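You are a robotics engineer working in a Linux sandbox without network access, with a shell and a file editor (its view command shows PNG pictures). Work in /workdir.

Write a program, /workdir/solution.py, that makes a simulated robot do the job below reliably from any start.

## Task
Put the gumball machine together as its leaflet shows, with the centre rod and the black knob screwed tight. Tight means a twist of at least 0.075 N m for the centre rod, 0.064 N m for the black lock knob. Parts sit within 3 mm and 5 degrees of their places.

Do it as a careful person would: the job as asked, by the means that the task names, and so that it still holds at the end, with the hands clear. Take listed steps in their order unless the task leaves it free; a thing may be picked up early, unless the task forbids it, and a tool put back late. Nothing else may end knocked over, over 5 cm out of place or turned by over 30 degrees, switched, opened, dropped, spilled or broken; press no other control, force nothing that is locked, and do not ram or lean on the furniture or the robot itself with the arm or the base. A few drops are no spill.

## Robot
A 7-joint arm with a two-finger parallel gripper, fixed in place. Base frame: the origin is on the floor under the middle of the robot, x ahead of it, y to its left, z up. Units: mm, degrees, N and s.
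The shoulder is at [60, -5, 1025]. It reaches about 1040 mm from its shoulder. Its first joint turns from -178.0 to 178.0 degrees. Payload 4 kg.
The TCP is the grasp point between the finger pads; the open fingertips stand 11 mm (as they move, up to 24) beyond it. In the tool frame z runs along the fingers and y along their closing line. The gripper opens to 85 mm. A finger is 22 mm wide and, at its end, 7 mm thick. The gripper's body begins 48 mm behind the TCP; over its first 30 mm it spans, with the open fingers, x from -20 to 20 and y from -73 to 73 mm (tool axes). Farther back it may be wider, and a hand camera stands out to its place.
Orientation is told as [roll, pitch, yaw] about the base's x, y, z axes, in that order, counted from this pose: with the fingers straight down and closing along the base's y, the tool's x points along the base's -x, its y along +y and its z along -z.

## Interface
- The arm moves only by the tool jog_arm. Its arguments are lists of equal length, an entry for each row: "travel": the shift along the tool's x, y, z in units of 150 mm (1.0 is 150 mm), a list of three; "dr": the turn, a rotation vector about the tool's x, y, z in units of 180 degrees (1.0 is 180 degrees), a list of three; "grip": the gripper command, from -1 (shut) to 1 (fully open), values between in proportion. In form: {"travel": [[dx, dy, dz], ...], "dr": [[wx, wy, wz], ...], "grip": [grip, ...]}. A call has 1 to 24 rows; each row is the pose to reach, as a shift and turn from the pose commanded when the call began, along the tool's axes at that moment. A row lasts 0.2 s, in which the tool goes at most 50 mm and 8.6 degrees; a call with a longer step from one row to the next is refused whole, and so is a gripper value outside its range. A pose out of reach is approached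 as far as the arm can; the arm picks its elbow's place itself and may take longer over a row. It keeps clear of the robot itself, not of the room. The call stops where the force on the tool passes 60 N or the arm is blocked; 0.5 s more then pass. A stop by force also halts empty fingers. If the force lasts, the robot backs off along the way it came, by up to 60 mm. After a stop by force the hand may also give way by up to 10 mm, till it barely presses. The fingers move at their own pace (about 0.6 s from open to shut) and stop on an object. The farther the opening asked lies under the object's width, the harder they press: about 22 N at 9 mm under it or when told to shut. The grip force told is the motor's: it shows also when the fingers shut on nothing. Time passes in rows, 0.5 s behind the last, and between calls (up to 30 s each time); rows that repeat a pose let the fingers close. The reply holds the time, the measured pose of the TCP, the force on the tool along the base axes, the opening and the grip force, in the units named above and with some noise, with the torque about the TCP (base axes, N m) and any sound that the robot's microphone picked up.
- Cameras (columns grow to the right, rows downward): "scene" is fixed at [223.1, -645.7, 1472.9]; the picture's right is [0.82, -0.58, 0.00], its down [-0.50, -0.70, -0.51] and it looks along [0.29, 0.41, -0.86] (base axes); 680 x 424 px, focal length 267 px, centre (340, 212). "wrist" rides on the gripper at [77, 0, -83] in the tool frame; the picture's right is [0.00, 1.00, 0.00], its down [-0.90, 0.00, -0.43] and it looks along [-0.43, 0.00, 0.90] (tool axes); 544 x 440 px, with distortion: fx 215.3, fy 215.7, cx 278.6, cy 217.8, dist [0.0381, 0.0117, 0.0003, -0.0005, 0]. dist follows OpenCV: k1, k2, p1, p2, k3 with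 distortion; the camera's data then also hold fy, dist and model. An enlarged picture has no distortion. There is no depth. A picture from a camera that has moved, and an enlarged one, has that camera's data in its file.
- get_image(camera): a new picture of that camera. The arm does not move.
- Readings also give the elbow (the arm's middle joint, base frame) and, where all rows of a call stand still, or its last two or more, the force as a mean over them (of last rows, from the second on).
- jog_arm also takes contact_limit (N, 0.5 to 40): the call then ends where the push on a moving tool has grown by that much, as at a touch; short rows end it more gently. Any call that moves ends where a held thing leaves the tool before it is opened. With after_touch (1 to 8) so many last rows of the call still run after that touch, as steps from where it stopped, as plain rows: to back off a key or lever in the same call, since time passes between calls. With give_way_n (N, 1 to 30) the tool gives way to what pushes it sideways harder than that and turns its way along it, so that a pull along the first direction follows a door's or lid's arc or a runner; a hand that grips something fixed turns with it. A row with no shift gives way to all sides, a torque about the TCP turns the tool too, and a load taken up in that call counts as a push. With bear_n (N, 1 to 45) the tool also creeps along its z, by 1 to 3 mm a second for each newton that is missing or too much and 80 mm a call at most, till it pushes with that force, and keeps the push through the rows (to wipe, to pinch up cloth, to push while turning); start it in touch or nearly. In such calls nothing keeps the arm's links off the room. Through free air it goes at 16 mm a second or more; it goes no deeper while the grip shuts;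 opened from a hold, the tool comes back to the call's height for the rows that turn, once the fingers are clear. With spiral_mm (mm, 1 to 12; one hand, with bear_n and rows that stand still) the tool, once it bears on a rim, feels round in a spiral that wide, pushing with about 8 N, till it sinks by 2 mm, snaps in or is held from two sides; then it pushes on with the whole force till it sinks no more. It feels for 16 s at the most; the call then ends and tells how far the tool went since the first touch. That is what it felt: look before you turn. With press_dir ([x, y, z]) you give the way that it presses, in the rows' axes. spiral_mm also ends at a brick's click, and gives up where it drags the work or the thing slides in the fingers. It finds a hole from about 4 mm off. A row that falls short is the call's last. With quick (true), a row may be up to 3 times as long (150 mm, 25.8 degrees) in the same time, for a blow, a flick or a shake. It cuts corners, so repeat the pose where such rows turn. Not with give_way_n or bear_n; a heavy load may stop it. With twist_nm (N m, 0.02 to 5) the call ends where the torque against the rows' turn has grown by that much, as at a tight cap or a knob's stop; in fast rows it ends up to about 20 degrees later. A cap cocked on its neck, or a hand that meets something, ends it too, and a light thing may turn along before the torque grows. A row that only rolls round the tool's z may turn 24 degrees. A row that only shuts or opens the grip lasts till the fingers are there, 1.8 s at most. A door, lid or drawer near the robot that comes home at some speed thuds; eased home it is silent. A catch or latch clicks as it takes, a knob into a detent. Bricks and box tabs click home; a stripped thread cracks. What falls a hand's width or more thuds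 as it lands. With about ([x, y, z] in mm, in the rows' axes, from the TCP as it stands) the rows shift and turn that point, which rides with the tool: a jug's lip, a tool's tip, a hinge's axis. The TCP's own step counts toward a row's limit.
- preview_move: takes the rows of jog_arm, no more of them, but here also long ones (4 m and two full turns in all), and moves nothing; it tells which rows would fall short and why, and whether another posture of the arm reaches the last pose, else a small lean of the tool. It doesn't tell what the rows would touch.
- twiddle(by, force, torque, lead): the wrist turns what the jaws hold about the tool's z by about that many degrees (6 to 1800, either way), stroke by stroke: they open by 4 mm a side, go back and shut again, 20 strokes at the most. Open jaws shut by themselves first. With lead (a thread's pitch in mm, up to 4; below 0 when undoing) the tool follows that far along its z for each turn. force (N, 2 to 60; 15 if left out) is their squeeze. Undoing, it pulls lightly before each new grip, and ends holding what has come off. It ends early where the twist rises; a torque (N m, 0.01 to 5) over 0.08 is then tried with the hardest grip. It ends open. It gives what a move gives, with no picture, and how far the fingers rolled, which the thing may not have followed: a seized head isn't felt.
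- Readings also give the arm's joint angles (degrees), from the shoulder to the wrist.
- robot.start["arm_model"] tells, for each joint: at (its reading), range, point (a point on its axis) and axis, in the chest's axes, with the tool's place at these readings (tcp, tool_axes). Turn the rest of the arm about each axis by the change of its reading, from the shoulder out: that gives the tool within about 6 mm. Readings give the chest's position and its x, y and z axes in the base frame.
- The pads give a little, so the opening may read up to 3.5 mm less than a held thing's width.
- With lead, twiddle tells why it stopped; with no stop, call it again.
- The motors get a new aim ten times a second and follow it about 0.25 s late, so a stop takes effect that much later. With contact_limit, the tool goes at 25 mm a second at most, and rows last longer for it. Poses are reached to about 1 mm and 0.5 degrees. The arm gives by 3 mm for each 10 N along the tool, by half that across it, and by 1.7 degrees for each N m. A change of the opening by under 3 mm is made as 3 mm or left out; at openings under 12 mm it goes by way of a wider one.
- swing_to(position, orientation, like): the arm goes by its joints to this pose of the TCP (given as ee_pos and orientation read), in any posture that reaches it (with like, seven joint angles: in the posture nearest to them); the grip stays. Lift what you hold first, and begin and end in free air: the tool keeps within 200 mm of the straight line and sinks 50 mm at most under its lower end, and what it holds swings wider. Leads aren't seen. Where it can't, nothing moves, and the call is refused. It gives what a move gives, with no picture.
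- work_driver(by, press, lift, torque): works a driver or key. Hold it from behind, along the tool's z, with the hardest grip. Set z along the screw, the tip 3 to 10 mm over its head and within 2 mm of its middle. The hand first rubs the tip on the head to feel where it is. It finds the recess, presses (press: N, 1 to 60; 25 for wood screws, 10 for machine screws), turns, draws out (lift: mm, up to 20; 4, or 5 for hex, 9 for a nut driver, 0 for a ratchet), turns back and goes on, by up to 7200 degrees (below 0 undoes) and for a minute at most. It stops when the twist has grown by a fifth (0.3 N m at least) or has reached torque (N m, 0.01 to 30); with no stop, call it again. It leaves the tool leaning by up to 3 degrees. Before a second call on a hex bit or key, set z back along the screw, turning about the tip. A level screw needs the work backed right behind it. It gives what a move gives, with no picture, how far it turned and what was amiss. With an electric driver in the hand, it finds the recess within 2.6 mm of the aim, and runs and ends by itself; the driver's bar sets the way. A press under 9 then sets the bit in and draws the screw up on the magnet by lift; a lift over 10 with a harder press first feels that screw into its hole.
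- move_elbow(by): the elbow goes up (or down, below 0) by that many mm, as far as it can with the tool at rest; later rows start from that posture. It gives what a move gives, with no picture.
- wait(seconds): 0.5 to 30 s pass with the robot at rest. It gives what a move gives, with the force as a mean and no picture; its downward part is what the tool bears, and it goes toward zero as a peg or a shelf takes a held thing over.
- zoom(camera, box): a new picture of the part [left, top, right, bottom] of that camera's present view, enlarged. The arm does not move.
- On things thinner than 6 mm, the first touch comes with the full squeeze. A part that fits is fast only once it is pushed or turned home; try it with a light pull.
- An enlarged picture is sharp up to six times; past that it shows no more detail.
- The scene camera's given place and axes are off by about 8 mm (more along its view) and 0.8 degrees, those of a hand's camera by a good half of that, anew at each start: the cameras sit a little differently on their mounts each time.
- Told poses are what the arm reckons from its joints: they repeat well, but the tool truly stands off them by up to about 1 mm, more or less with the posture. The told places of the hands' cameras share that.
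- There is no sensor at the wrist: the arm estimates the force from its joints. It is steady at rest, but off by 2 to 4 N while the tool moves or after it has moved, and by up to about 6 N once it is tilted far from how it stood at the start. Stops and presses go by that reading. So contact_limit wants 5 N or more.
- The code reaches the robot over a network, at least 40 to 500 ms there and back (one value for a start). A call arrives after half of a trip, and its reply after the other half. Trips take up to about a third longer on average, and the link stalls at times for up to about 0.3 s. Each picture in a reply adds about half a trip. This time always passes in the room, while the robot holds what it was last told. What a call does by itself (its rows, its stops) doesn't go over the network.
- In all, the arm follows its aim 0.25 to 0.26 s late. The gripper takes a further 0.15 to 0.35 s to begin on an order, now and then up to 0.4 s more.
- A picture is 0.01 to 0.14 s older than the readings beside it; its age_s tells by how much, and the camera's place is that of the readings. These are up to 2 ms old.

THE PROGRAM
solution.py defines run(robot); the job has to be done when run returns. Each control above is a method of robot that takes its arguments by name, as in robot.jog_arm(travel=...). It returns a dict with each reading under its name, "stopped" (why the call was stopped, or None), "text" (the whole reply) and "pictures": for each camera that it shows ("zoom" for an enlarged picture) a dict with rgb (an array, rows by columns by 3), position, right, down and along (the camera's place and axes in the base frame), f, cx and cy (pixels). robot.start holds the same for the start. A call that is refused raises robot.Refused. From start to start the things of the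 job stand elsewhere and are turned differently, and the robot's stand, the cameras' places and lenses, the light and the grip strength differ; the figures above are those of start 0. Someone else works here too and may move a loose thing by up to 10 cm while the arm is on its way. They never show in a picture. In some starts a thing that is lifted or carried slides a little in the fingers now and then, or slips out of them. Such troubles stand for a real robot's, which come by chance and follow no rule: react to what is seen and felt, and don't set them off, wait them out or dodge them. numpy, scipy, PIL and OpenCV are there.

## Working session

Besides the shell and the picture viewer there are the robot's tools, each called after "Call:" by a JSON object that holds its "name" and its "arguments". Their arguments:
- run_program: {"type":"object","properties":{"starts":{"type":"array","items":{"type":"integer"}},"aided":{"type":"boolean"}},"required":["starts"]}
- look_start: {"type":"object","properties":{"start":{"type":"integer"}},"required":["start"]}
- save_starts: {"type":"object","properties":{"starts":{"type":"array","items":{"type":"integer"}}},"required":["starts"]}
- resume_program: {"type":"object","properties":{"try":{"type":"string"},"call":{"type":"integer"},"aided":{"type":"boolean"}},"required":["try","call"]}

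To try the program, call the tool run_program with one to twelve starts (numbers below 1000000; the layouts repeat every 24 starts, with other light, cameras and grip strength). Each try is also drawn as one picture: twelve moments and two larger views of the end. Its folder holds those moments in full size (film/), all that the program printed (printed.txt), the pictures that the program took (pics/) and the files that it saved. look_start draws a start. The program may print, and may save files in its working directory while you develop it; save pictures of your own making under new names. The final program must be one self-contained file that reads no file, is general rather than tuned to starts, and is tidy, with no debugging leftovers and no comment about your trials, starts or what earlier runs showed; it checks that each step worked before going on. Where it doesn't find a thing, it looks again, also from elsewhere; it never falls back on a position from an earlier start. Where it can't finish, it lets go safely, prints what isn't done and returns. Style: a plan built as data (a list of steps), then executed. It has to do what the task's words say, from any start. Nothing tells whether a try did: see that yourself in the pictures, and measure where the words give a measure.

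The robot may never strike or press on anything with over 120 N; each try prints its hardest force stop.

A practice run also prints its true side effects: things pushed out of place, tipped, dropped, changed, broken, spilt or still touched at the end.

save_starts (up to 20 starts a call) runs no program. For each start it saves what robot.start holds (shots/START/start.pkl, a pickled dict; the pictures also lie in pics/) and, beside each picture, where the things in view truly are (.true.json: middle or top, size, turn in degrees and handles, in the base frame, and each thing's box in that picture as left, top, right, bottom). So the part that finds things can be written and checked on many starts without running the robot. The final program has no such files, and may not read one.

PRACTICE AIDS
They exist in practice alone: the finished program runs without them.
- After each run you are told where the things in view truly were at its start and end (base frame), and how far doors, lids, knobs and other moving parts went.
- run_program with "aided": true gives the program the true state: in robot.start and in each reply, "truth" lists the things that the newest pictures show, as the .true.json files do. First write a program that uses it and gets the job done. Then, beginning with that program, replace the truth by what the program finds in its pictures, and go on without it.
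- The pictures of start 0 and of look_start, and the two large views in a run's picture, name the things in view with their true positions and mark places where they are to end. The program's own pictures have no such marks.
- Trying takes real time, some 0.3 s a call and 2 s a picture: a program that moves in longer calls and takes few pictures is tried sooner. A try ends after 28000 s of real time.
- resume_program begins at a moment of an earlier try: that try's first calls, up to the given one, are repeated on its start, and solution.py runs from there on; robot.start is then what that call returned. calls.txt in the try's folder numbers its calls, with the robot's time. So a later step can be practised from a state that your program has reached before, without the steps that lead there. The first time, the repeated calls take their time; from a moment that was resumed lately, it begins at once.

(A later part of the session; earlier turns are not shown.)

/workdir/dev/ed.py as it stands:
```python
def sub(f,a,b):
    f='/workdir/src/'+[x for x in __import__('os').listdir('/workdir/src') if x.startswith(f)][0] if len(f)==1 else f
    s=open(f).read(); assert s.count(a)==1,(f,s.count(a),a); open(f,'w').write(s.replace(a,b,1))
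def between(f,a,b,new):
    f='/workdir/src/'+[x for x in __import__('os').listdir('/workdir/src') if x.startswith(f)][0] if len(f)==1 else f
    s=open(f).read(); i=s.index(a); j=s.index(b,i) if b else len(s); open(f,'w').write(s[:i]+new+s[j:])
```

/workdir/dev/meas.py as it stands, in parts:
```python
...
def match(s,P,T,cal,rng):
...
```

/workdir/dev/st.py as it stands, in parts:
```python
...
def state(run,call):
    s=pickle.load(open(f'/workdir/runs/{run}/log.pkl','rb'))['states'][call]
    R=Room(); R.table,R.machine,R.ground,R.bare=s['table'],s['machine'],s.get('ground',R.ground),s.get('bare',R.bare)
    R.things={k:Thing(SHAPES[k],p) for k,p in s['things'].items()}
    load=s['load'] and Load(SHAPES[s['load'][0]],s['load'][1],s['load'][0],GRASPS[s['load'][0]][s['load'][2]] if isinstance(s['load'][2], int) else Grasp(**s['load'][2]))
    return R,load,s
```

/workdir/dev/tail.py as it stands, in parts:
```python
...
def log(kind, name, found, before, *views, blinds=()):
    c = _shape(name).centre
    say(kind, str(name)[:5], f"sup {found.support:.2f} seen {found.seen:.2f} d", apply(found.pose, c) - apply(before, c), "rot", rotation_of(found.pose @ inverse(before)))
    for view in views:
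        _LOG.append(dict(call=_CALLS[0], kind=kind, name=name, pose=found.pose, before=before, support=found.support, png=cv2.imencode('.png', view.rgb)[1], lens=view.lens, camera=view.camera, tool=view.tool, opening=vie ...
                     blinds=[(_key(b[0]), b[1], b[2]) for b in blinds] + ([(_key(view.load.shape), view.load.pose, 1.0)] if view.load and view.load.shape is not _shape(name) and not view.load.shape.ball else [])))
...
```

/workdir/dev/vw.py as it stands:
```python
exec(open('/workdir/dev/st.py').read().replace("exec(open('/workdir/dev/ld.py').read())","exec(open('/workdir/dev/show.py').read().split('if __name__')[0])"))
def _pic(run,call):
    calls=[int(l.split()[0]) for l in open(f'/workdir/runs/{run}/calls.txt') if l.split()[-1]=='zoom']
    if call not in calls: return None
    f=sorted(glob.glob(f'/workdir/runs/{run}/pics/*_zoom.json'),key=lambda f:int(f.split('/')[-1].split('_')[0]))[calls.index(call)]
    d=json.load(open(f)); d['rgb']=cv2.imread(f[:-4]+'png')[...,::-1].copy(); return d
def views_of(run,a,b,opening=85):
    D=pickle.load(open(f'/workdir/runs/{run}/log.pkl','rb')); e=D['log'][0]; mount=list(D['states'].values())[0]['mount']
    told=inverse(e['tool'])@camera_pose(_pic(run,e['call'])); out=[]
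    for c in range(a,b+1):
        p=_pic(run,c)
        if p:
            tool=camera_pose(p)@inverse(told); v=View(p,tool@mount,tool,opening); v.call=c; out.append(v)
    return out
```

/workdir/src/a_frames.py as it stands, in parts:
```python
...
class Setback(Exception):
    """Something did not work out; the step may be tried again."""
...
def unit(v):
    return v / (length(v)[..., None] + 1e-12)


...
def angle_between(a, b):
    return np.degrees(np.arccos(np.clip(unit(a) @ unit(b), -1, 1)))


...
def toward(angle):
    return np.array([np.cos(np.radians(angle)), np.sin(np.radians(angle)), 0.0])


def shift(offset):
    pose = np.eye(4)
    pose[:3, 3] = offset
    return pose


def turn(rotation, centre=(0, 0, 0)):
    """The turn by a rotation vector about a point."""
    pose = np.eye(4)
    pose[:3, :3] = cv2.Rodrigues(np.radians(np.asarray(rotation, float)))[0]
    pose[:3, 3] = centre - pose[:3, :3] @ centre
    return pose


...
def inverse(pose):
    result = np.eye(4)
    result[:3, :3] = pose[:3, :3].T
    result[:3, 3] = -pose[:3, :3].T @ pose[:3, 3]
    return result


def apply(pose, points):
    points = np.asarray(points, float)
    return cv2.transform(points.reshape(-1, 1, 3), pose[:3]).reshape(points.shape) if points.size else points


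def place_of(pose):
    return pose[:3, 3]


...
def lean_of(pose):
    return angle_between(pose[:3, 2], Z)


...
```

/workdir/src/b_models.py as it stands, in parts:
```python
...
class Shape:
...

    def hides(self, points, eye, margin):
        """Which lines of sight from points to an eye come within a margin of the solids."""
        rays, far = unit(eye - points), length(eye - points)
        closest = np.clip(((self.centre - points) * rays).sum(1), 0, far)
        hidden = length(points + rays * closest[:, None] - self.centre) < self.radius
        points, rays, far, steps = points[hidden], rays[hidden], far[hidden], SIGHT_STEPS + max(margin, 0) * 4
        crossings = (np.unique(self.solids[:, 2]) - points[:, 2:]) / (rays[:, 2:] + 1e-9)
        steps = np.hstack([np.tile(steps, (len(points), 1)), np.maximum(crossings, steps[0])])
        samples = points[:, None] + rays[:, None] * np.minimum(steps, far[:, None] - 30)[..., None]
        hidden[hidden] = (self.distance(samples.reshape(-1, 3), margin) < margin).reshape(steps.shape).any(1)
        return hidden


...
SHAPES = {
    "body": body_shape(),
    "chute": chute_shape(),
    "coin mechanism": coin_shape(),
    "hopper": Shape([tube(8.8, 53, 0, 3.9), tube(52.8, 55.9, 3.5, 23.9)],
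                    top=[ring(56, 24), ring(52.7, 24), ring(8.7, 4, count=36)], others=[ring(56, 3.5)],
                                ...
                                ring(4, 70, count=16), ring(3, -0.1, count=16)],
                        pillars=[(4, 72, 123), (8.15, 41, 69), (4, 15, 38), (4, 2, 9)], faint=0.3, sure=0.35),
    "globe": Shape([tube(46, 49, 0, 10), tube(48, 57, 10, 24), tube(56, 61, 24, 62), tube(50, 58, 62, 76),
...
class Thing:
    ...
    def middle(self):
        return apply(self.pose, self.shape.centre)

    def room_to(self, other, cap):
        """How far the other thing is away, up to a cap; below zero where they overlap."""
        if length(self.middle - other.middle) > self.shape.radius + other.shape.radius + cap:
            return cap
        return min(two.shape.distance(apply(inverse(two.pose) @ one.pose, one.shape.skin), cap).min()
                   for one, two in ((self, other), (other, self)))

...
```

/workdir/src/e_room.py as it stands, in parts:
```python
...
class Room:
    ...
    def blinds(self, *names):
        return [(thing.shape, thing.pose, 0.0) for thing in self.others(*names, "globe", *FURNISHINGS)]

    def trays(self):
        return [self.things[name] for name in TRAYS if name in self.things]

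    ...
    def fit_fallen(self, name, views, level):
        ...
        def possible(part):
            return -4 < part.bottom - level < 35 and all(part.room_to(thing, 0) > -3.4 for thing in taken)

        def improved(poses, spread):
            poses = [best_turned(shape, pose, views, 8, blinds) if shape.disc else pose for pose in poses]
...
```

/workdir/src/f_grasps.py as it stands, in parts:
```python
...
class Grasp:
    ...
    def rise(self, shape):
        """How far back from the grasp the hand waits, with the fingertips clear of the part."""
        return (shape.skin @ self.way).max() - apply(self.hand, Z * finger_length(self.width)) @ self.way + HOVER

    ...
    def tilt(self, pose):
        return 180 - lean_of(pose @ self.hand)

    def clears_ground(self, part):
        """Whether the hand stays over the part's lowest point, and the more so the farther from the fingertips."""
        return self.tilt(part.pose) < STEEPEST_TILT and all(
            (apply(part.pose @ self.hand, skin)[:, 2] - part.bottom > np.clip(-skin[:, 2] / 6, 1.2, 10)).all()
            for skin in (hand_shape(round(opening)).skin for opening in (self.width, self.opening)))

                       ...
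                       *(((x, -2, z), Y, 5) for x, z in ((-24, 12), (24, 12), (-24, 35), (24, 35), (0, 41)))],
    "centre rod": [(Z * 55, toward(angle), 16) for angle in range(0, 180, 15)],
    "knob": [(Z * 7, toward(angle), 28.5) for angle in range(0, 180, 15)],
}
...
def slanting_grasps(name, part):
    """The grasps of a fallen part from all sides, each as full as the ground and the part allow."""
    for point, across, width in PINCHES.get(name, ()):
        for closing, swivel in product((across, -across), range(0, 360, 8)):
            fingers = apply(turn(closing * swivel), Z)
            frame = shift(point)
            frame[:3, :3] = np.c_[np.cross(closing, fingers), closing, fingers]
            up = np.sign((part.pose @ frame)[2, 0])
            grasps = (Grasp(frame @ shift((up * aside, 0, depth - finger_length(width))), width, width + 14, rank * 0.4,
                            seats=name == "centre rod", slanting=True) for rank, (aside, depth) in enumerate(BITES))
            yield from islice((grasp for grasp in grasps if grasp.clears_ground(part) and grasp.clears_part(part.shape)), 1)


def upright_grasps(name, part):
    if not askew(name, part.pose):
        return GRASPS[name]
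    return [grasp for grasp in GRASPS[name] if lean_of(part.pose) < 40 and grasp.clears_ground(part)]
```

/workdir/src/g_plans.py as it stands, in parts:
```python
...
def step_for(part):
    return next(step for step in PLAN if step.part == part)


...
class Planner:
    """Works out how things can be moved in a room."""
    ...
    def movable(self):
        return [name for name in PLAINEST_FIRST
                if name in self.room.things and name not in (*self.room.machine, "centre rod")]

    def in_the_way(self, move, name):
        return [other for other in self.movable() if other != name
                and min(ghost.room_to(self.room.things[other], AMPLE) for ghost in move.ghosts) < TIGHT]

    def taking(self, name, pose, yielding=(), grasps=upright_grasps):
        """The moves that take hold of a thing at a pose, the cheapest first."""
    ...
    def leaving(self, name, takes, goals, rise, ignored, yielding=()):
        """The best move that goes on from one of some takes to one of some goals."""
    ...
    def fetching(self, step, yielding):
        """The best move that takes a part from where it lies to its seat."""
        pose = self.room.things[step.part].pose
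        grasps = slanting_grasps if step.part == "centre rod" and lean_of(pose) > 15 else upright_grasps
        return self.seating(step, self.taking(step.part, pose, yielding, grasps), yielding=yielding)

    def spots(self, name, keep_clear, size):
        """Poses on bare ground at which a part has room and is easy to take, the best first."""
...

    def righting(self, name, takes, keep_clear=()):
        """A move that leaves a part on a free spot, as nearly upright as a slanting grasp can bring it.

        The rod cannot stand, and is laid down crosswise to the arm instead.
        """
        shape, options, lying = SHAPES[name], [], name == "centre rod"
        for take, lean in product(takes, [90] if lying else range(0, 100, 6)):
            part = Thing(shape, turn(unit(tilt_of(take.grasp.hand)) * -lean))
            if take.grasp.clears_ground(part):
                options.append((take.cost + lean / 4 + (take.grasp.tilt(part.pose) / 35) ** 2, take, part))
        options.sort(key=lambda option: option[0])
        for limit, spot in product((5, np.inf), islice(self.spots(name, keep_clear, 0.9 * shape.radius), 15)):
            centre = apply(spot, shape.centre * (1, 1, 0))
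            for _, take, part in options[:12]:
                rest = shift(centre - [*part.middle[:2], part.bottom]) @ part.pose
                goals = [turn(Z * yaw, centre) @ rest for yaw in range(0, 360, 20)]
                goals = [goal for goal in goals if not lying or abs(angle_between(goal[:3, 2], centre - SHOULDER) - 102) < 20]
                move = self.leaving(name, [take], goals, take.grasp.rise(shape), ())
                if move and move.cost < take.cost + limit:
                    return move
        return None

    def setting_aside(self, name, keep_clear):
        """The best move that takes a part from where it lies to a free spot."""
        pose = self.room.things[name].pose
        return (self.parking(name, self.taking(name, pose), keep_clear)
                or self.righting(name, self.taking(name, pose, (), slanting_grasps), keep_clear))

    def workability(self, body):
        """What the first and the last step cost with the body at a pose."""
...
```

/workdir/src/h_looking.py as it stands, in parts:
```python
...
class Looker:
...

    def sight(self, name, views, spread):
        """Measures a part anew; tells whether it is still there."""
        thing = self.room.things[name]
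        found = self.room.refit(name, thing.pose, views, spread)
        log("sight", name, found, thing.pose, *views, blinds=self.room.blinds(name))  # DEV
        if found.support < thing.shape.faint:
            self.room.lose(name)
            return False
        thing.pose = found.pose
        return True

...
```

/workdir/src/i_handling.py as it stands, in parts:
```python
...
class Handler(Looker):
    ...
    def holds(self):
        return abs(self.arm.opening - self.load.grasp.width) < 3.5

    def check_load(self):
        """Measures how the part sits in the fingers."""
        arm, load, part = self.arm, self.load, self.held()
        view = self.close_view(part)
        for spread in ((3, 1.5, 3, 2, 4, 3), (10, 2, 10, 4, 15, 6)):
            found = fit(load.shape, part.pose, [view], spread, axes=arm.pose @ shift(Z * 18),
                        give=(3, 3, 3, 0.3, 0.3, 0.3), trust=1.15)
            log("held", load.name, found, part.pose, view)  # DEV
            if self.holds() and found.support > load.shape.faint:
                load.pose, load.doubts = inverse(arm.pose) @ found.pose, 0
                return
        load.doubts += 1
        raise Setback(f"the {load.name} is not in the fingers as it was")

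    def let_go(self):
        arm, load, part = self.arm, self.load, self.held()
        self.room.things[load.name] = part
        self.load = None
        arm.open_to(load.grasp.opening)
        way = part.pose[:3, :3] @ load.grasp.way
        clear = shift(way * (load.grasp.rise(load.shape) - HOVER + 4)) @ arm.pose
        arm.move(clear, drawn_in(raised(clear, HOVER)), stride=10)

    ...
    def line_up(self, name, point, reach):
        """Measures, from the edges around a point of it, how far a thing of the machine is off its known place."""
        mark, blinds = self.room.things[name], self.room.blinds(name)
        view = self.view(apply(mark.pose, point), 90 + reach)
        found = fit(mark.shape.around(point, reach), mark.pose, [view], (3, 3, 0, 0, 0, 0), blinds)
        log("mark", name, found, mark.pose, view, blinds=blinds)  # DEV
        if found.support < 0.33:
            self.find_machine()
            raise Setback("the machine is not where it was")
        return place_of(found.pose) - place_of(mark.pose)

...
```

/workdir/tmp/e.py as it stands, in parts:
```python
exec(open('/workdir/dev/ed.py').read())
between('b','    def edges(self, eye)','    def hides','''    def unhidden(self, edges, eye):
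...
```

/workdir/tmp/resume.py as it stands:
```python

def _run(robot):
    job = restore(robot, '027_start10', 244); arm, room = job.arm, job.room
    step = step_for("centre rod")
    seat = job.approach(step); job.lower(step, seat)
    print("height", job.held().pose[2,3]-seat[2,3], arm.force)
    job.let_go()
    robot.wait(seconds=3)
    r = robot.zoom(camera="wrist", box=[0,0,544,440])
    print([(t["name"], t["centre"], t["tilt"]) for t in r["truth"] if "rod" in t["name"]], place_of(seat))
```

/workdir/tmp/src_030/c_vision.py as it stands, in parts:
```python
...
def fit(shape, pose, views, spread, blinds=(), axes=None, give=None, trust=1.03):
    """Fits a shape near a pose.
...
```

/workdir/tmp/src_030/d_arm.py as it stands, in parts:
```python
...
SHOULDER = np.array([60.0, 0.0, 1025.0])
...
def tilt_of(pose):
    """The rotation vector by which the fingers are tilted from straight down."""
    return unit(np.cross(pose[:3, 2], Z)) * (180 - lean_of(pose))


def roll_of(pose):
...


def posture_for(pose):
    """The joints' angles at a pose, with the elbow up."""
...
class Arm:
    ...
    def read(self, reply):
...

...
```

View /workdir/tmp/a.png

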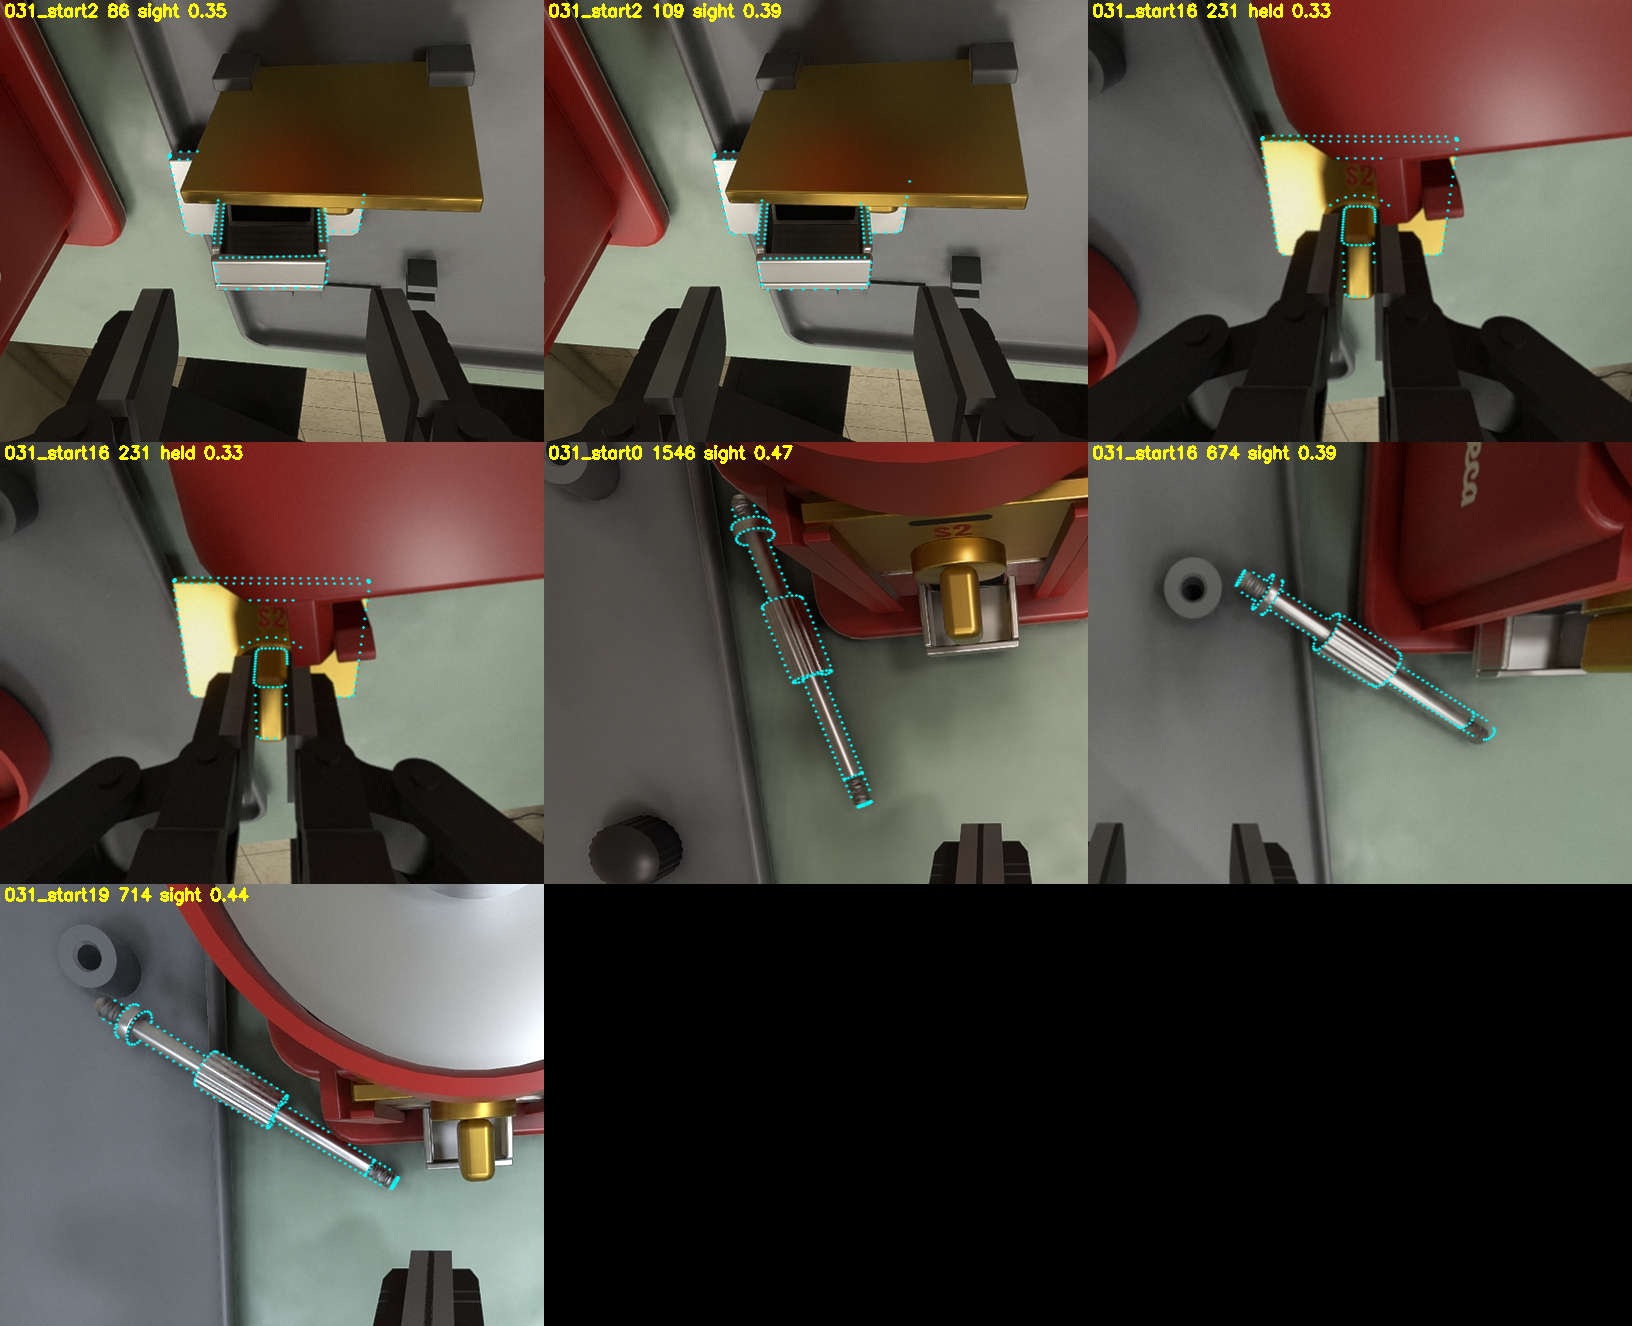

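```bash
cd /workdir && python3 - <<'E'
import glob,re,collections,numpy as np
S=collections.defaultdict(list)
for f in glob.glob('runs/02[567]*/log.txt')+glob.glob('runs/031*/log.txt'):
    for l in open(f):
        m=re.match(r'\[(\d+)\] (sight|held|mark|fallen) (.{4,5}) sup ([\d.]+)',l)
        if m: S[(m[3].strip(),m[2],f[5:8]=='031')].append(float(m[4]))
for k in sorted(S):
    v=np.sort(S[k]); print(k,len(v),'low',v[:7],'med',np.median(v))
E
```

```text
('body', 'mark', False) 89 low [0.42 0.42 0.43 0.44 0.45 0.46 0.47] med 0.65
('body', 'mark', True) 21 low [0.42 0.46 0.51 0.51 0.52 0.52 0.54] med 0.58
('brush', 'fallen', True) 3 low [0.75 0.76 0.76] med 0.76
('brush', 'held', False) 43 low [0.47 0.48 0.48 0.5  0.5  0.51 0.51] med 0.62
('brush', 'held', True) 15 low [0.59 0.61 0.61 0.62 0.64 0.64 0.64] med 0.64
('brush', 'sight', False) 45 low [0.56 0.58 0.59 0.6  0.6  0.61 0.61] med 0.71
('brush', 'sight', True) 18 low [0.68 0.7  0.71 0.71 0.72 0.72 0.73] med 0.74
('centr', 'fallen', True) 17 low [0.19 0.22 0.3  0.32 0.33 0.33 0.33] med 0.35
('centr', 'held', False) 54 low [0.31 0.31 0.31 0.31 0.32 0.32 0.32] med 0.5
('centr', 'held', True) 9 low [0.46 0.46 0.48 0.49 0.52 0.53 0.57] med 0.52
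('centr', 'mark', False) 23 low [0.14 0.36 0.39 0.39 0.43 0.43 0.44] med 0.54
('centr', 'mark', True) 2 low [0.49 0.56] med 0.525
('centr', 'sight', False) 38 low [0.38 0.38 0.39 0.43 0.44 0.44 0.45] med 0.53
('centr', 'sight', True) 84 low [0.35 0.36 0.36 0.38 0.38 0.39 0.39] med 0.43
('chute', 'fallen', True) 11 low [0.26 0.29 0.57 0.59 0.59 0.6  0.61] med 0.6
('chute', 'held', False) 40 low [0.44 0.51 0.52 0.55 0.55 0.56 0.56] med 0.64
('chute', 'held', True) 20 low [0.42 0.53 0.56 0.56 0.6  0.6  0.61] med 0.635
('chute', 'sight', False) 75 low [0.27 0.27 0.28 0.28 0.28 0.53 0.55] med 0.68
('chute', 'sight', True) 35 low [0.05 0.35 0.39 0.53 0.55 0.55 0.57] med 0.66
('coin', 'fallen', True) 48 low [0.26 0.27 0.33 0.36 0.41 0.49 0.5 ] med 0.53
('coin', 'held', False) 34 low [0.59 0.59 0.61 0.61 0.61 0.61 0.62] med 0.66
('coin', 'held', True) 87 low [0.33 0.33 0.46 0.51 0.53 0.54 0.54] med 0.6
('coin', 'sight', False) 52 low [0.42 0.45 0.48 0.49 0.49 0.49 0.52] med 0.66
('coin', 'sight', True) 113 low [0.36 0.42 0.46 0.47 0.47 0.48 0.48] med 0.55
('dosin', 'fallen', True) 2 low [0.73 0.78] med 0.755
('dosin', 'held', False) 40 low [0.54 0.55 0.58 0.6  0.6  0.6  0.61] med 0.66
('dosin', 'held', True) 14 low [0.56 0.63 0.63 0.64 0.66 0.66 0.67] med 0.67
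('dosin', 'sight', False) 43 low [0.05 0.58 0.61 0.66 0.67 0.67 0.68] med 0.71
('dosin', 'sight', True) 16 low [0.58 0.65 0.68 0.7  0.7  0.71 0.72] med 0.73
('globe', 'fallen', True) 1 low [0.32] med 0.32
('globe', 'held', False) 34 low [0.26 0.26 0.27 0.28 0.29 0.29 0.29] med 0.32
('globe', 'held', True) 3 low [0.3  0.32 0.35] med 0.32
('globe', 'sight', False) 40 low [0.06 0.07 0.07 0.07 0.07 0.26 0.28] med 0.34
('globe', 'sight', True) 7 low [0.06 0.29 0.33 0.33 0.35 0.36 0.45] med 0.33
('hoppe', 'fallen', True) 4 low [0.68 0.7  0.73 0.76] med 0.715
('hoppe', 'held', False) 39 low [0.45 0.46 0.48 0.49 0.5  0.5  0.51] med 0.58
('hoppe', 'held', True) 14 low [0.48 0.52 0.54 0.55 0.57 0.59 0.61] med 0.61
('hoppe', 'mark', False) 11 low [0.4  0.41 0.42 0.43 0.44 0.45 0.46] med 0.45
('hoppe', 'mark', True) 1 low [0.47] med 0.47
('hoppe', 'sight', False) 39 low [0.48 0.5  0.53 0.57 0.58 0.6  0.62] med 0.65
('hoppe', 'sight', True) 18 low [0.01 0.09 0.52 0.61 0.62 0.63 0.66] med 0.685
('knob', 'fallen', True) 4 low [0.27 0.47 0.51 0.64] med 0.49
('knob', 'held', False) 35 low [0.19 0.41 0.43 0.46 0.47 0.49 0.49] med 0.53
('knob', 'held', True) 8 low [0.53 0.53 0.67 0.7  0.72 0.72 0.72] med 0.71
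('knob', 'sight', False) 39 low [0.01 0.03 0.03 0.04 0.17 0.45 0.51] med 0.61
('knob', 'sight', True) 9 low [0.56 0.57 0.58 0.62 0.64 0.66 0.67] med 0.64
```

```bash
cd /workdir && python3 - <<'E'
exec(open('/workdir/dev/ed.py').read())
sub('b','faint=0.3, sure=0.35),','faint=0.26, sure=0.3),')
sub('b','''    def hides(self''','''    def rights_itself(self, pose):
        """Whether it comes to stand on its base when it is let go at a pose."""
        points, volumes = apply(pose, self.skin), self.solids[:, 3:6].prod(1)
        pivot = points[points[:, 2] < points[:, 2].min() + 0.3].mean(0)
        weight = apply(pose, volumes @ self.solids[:, :3] / volumes.sum())
        return lean_of(pose) < 8 or lean_of(pose) < 50 and (pivot - weight) @ unit(pose[:3, 2] * (1, 1, 0)) > 1.5

    def hides(self''')
sub('e','all(part.room_to(thing, 0) > -3.4 for thing in taken)\n\n        def improved','all(part.room_to(thing, 0) > -3.4 for thing in taken + self.trays())\n\n        def improved')
sub('h','''    def sight(self, name, views, spread):
        """Measures a part anew; tells whether it is still there."""''','''    def sight(self, name, views, spread):
        """Measures a part anew; tells whether it is still there, which a single view need not show as clearly."""''')
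sub('h','if found.support < thing.shape.faint:','if found.support < thing.shape.faint * (1 if len(views) > 1 else 0.8):')
between('i','        for spread in ((3, 1.5','    def let_go','''        for spread in ((3, 1.5, 3, 2, 4, 3), (10, 2, 10, 4, 15, 6)):
            found = fit(load.shape, part.pose, [view], spread, self.room.blinds(), axes=arm.pose @ shift(Z * 18),
                        give=(3, 3, 3, 0.3, 0.3, 0.3), trust=1.15)
            log("held", load.name, found, part.pose, view, blinds=self.room.blinds())  # DEV
            if found.support > max(load.shape.faint, 0.75 * load.shape.sure):
                break
        if not self.holds() or found.support < 0.85 * load.shape.faint:
            load.doubts += 1
            raise Setback(f"the {load.name} is not in the fingers as it was")
        load.pose, load.doubts = inverse(arm.pose) @ found.pose, 0

''')
sub('i','found.support > max(load.shape.faint, 0.75 * load.shape.sure)','found.support > load.shape.faint + 0.05')
sub('i','found.support < 0.33','found.support < 0.28')
sub('f','''    "centre rod": [(Z * 55, toward(angle), 16) for angle in range(0, 180, 15)],
''','''    "centre rod": [(Z * z, toward(angle), width) for z, width in ((55, 16), (12, 14), (88, 8), (106, 8), (120, 8))
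                   for angle in range(0, 180, 15)],
''')
sub('f','''width, width + 14, rank * 0.4,
                            seats=name == "centre rod", slanting=True)''','''width, width + 11, rank * 0.4,
                            seats=name == "centre rod" and width > 15, slanting=True)''')
between('g','    def righting','    def setting_aside','''    def righting(self, name, takes, keep_clear=()):
        """A move that leaves a fallen part standing on a free spot.

        Where the hand cannot tilt that far, and for the rod, which cannot stand, the part is laid
        down crosswise to the arm, where the next grasp can do it.
        """
        shape, options = SHAPES[name], []
        for take, lean in product(takes, (*range(0, 50, 6), 90)):
            part = Thing(shape, leaning_in(take.grasp, lean))
            stands = name != "centre rod" and shape.rights_itself(part.pose)
            if (stands or lean == 90) and take.grasp.clears_ground(part):
                options.append((take.cost + lean / 4 + (take.grasp.tilt(part.pose) / 35) ** 2, take, part, stands))
        options.sort(key=lambda option: option[0])
        for limit, spot in product((5, np.inf), islice(self.spots(name, keep_clear, 0.9 * shape.radius), 15)):
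            centre = apply(spot, shape.centre * (1, 1, 0))
            for _, take, part, stands in options[:12]:
                rest = shift(centre - [*part.middle[:2], part.bottom]) @ part.pose
                goals = [turn(Z * yaw, centre) @ rest for yaw in range(0, 360, 20)]
                goals = [goal for goal in goals if stands or 80 < angle_between(goal[:3, 2], centre - SHOULDER) < 125]
                move = self.leaving(name, [take], goals, take.grasp.rise(shape), ())
                if move and move.cost < take.cost + limit and (stands or self.can_right(name, move.stops[0])):
                    return move
        return None

    def can_right(self, name, pose):
        return any(take.grasp.clears_ground(Thing(SHAPES[name], leaning_in(take.grasp, 6)))
                   for take in self.taking(name, pose, (), slanting_grasps))

''')
s=open('src/f_grasps.py').read()
s=s.replace('''def upright_grasps''','''def leaning_in(grasp, lean):
    """The part's attitude when it leans so as to take that much off the hand's tilt."""
    return turn(unit(tilt_of(grasp.hand)) * -lean)


def upright_grasps''')
open('src/f_grasps.py','w').write(s)
E
cat > tmp/t.py <<'E'
exec(open('/workdir/dev/vw.py').read())
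for spec in sys.argv[1:]:
    run,call,name=spec.split(':'); name=[k for k in SHAPES if k.endswith(name)][0]
    D=pickle.load(open(f'/workdir/runs/{run}/log.pkl','rb')); calls=sorted(D['states'])
    R=state(run,max(c for c in calls if c<=int(call)))[0]
    pose=[e for e in D['log'] if e['name']==name and e['call']<=int(call) and e['kind']=='sight'][-1]['pose']; R.things[name]=Thing(SHAPES[name],pose); P=Planner(R)
    d=lambda m: f"cost {m.cost:.1f} w {m.grasp.width} draw {m.grasp.drawback:.1f} tilts {m.grasp.tilt(pose):.0f} {m.grasp.tilt(m.stops[0]):.0f} lean {lean_of(m.stops[0]):.0f} nod {posture_for(pose@m.grasp.hand)[5]:.0f} {posture_for(m.stops[0]@m.grasp.hand)[5]:.0f} roll {roll_of(pose@m.grasp.hand):.0f} {roll_of(m.stops[0]@m.grasp.hand):.0f} at {place_of(m.stops[0]).round()}"
    for k in range(3):
        t0=time.time(); m=P.fetching(step_for(name),P.movable())
        if m: print(spec,'SEAT',d(m),f'{time.time()-t0:.0f}s',P.in_the_way(m,name),flush=True); break
        m=P.setting_aside(name,()); print(spec,'PARK',m and d(m),f'{time.time()-t0:.0f}s',flush=True)
        if not m or lean_of(m.stops[0])<60: break
        pose=R.things[name].pose=m.stops[0]
E
export OMP_NUM_THREADS=1 OPENBLAS_NUM_THREADS=1; python3 tmp/t.py 031_start0:1546:rod 031_start16:630:rod 031_start19:714:rod > tmp/o0 2>&1 & python3 tmp/t.py 031_start0:847:mechanism 031_start16:220:mechanism 031_start19:276:mechanism 031_start19:314:mechanism 031_start2:83:chute 031_start2:772:knob > tmp/o1 2>&1; wait; cat tmp/o0 tmp/o1; grep -m3 "aside coin" runs/031_start0/log.txt
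```

```text
031_start0:1546:rod PARK cost 2.7 w 8 draw 0.8 tilts 2 2 lean 90 nod 44 56 roll 21 -56 at [ 154. -667.  751.] 6s
031_start0:1546:rod SEAT cost 4.6 w 16 draw 1.6 tilts 46 44 lean 0 nod 45 89 roll -72 -74 at [ 437. -526.  859.] 2s []
031_start16:630:rod PARK cost 22.6 w 14 draw 1.2 tilts 35 14 lean 90 nod -16 51 roll 64 -58 at [  78. -677.  751.] 7s
031_start16:630:rod SEAT cost 4.7 w 16 draw 1.6 tilts 46 44 lean 0 nod 48 86 roll -76 75 at [ 403. -533.  859.] 2s []
031_start19:714:rod PARK cost 63.3 w 14 draw 1.2 tilts 56 2 lean 90 nod -50 70 roll 24 -48 at [ 156. -670.  752.] 9s
031_start19:714:rod SEAT cost 4.6 w 16 draw 1.6 tilts 46 44 lean 0 nod 45 88 roll -72 -73 at [ 442. -504.  860.] 2s []
031_start0:847:mechanism PARK cost 4.9 w 10 draw 0.4 tilts 2 2 lean 90 nod 51 53 roll 130 -49 at [ 495. -384.  744.] 4s
031_start0:847:mechanism PARK cost 5.7 w 10 draw 1.2 tilts 54 36 lean 0 nod 52 36 roll -76 -111 at [ 520. -371.  744.] 1s
031_start16:220:mechanism PARK cost 0.9 w 10 draw 0.4 tilts 2 2 lean 90 nod 40 38 roll -5 81 at [ 211. -455.  740.] 1s
031_start16:220:mechanism PARK cost 3.2 w 10 draw 0.8 tilts 30 54 lean 6 nod 59 55 roll 62 93 at [ 245. -453.  740.] 0s
031_start19:276:mechanism PARK cost 3.6 w 60 draw 0.0 tilts 6 60 lean 24 nod 50 61 roll 3 97 at [ 349. -368.  746.] 0s
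031_start19:314:mechanism PARK cost 3.8 w 60 draw 0.0 tilts 43 58 lean 42 nod 42 60 roll -100 96 at [ 345. -368.  754.] 1s
031_start2:83:chute PARK cost 2.3 w 34 draw 0.4 tilts 25 50 lean 18 nod 90 63 roll 17 88 at [ 451. -569.  740.] 0s
031_start2:772:knob PARK cost 3.0 w 28.5 draw 0.4 tilts 22 38 lean 30 nod 35 82 roll 67 58 at [ 536. -334.  751.] 1s
[130] aside coin mechanism [ 502.9 -386.6  744. ] False lean 0.0 w 5 tilts 16.0 15.0 cost 4.4
[185] aside coin mechanism [ 506.6 -370.3  743.6] False lean 36.0 w 10 tilts 10.1 56.0 cost 4.7
[221] aside coin mechanism [ 506.6 -370.3  743.6] False lean 36.0 w 10 tilts 2.2 56.0 cost 6.0
```

```bash
cd /workdir; ls; wc -l src/*.py; cat mk.sh; cat dev/r.sh; cat dev/tail.py; ls runs | tail -30
```

```text
__pycache__
dev
mk.sh
mont.py
pics
runs
shots
solution.py
src
start0
tmp
   123 src/a_frames.py
   340 src/b_models.py
   342 src/c_vision.py
   176 src/d_arm.py
   163 src/e_room.py
   123 src/f_grasps.py
   235 src/g_plans.py
   264 src/h_looking.py
   166 src/i_handling.py
   208 src/j_assembly.py
  2140 total
#!/bin/sh
cd /workdir; cat src/*.py "$@" > solution.py; python3 -m py_compile solution.py; wc -l solution.py
#!/bin/sh
# r.sh RUN CALL [file with extra code using job]: builds a solution that resumes
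cd /workdir
{ echo; echo "def _run(robot):"; echo "    job = restore(robot, '$1', $2); arm, room = job.arm, job.room"; 
if [ -n "$3" ]; then sed 's/^/    /' "$3"; else echo "    _go(job)"; fi; } > tmp/resume.py
./mk.sh dev/tail.py tmp/resume.py


import pickle, time, traceback
np.set_printoptions(suppress=True, precision=1, linewidth=170)
_LOG, _STATE, _CALLS, _OUT = [], {}, [0], open('log.txt', 'w')
def say(*a):
    words = [f"[{_CALLS[0]}]", *[round(float(x), 1) if isinstance(x, (float, np.floating)) else x for x in a]]
    print(*words, file=_OUT, flush=True)
    if a[0] in ("STOP", "SOUND", "aside", "shove", "SHOW", "REACH", "STRAIGHTEN"): print(*words)
def _key(shape): return [k for k, s in SHAPES.items() if s is shape][0]
def _shape(name): return SHAPES[name] if name in SHAPES else machine_shape(name)
def log(kind, name, found, before, *views, blinds=()):
    c = _shape(name).centre
    say(kind, str(name)[:5], f"sup {found.support:.2f} seen {found.seen:.2f} d", apply(found.pose, c) - apply(before, c), "rot", rotation_of(found.pose @ inverse(before)))
    for view in views:
        _LOG.append(dict(call=_CALLS[0], kind=kind, name=name, pose=found.pose, before=before, support=found.support, png=cv2.imencode('.png', view.rgb)[1], lens=view.lens, camera=view.camera, tool=view.tool, opening=view.opening,
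                     blinds=[(_key(b[0]), b[1], b[2]) for b in blinds] + ([(_key(view.load.shape), view.load.pose, 1.0)] if view.load and view.load.shape is not _shape(name) and not view.load.shape.ball else [])))
class _Counted:
    def __init__(self, robot): self._r = robot; self.start = robot.start; self.Refused = robot.Refused
    def __getattr__(self, k):
        f = getattr(self._r, k)
        def call(**kw):
            _CALLS[0] += 1
            r = f(**kw)
            if k in ("move_elbow", "swing_to"): say(k, np.round(r["joint angles"]).astype(int))
            if k == "twiddle": say("twiddle", r["fingers rolled"], r["stopped"], r["ee_pos"][2])
            elif r.get("stopped"): say("STOP" if "contact_limit" not in kw or not ("touch" in r["stopped"] or "as much as was asked" in r["stopped"]) else "touch", k, r["stopped"][:60], "F", r["force"], "J", np.round(r["joint angles"]).astype(int))
            if k == "jog_arm" and "out of reach" in r["text"]: say("REACH", np.round(r["joint angles"]).astype(int), r["ee_pos"], r["orientation"], [l[:400] for l in r["text"].split("\n") if "out of reach" in l])
            extra = [l for l in r["text"].split("\n") if "sound" in l or "heard" in l]
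            if extra: say("SOUND", extra)
            return r
        return call
_run = run
def run(robot):
    t = time.time()
    try:
        _run(_Counted(robot))
        print("FINISHED")
    except Exception:
        print(traceback.format_exc()[-200:]); traceback.print_exc(file=_OUT)
    pickle.dump(dict(log=_LOG, **_STATE), open('log.pkl', 'wb'))
    print('real', round(time.time() - t), 'cpu', round(time.process_time()), 'MB', __import__('resource').getrusage(0).ru_maxrss // 1024)
def keep(job):
    _STATE.setdefault('states', {})[_CALLS[0]] = dict(mount=job.arm.mount, lens=job.arm.lens, grip=job.arm.grip, table=job.room.table, machine=list(job.room.machine), ground=job.room.ground, bare=job.room.bare, lost=dict(job.room.lost),
        things={k: t.pose.copy() for k, t in job.room.things.items()}, load=job.load and (job.load.name, job.load.pose.copy(), dict(vars(job.load.grasp))))
def restore(robot, run, call):
    s = pickle.load(open(f'/workdir/runs/{run}/log.pkl', 'rb'))['states'][call]
    robot.start = dict(robot.start, pictures=dict(wrist=s['lens']))
    job = Assembler(robot); _CALLS[0] = call
    job.arm.mount, job.arm.grip, job.room.table, job.room.machine, job.room.lost = (s[k] for k in ("mount", "grip", "table", "machine", "lost"))
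    job.room.ground, job.room.bare = s.get("ground", job.room.ground), s.get("bare", job.room.bare)
    job.room.things = {k: Thing(SHAPES[k], p) for k, p in s['things'].items()}
    job.load = s['load'] and Load(SHAPES[s['load'][0]], s['load'][1], s['load'][0], GRASPS[s['load'][0]][s['load'][2]] if isinstance(s['load'][2], int) else Grasp(**s['load'][2]))
    return job
def _kept(name):
    f = getattr(Assembler, name)
    def g(self, *a, **k):
        keep(self); say("state", name)
        return f(self, *a, **k)
    setattr(Assembler, name, g)
for _n in ('assemble', 'station_body', 'approach', 'recover'): _kept(_n)
def _go(job):
    if len(job.room.machine) == 1 and not job.load: job.persist(job.station_body)
    for step in PLAN[len(job.room.machine) - 1:]:
        if not job.persist(partial(job.assemble, step)): print("NOT DONE"); break
    job.persist(job.withdraw)
025_start8
026_start10
026_start11
026_start12
026_start6
026_start7
026_start9
027_start10
027_start12
027_start13
027_start14
027_start15
027_start4
028_start1
028_start11
028_start15
028_start16
028_start4
028_start9
029_start10
030_start0
030_start17
030_start18
030_start19
030_start2
030_start8
031_start0
031_start16
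031_start19
031_start2
```

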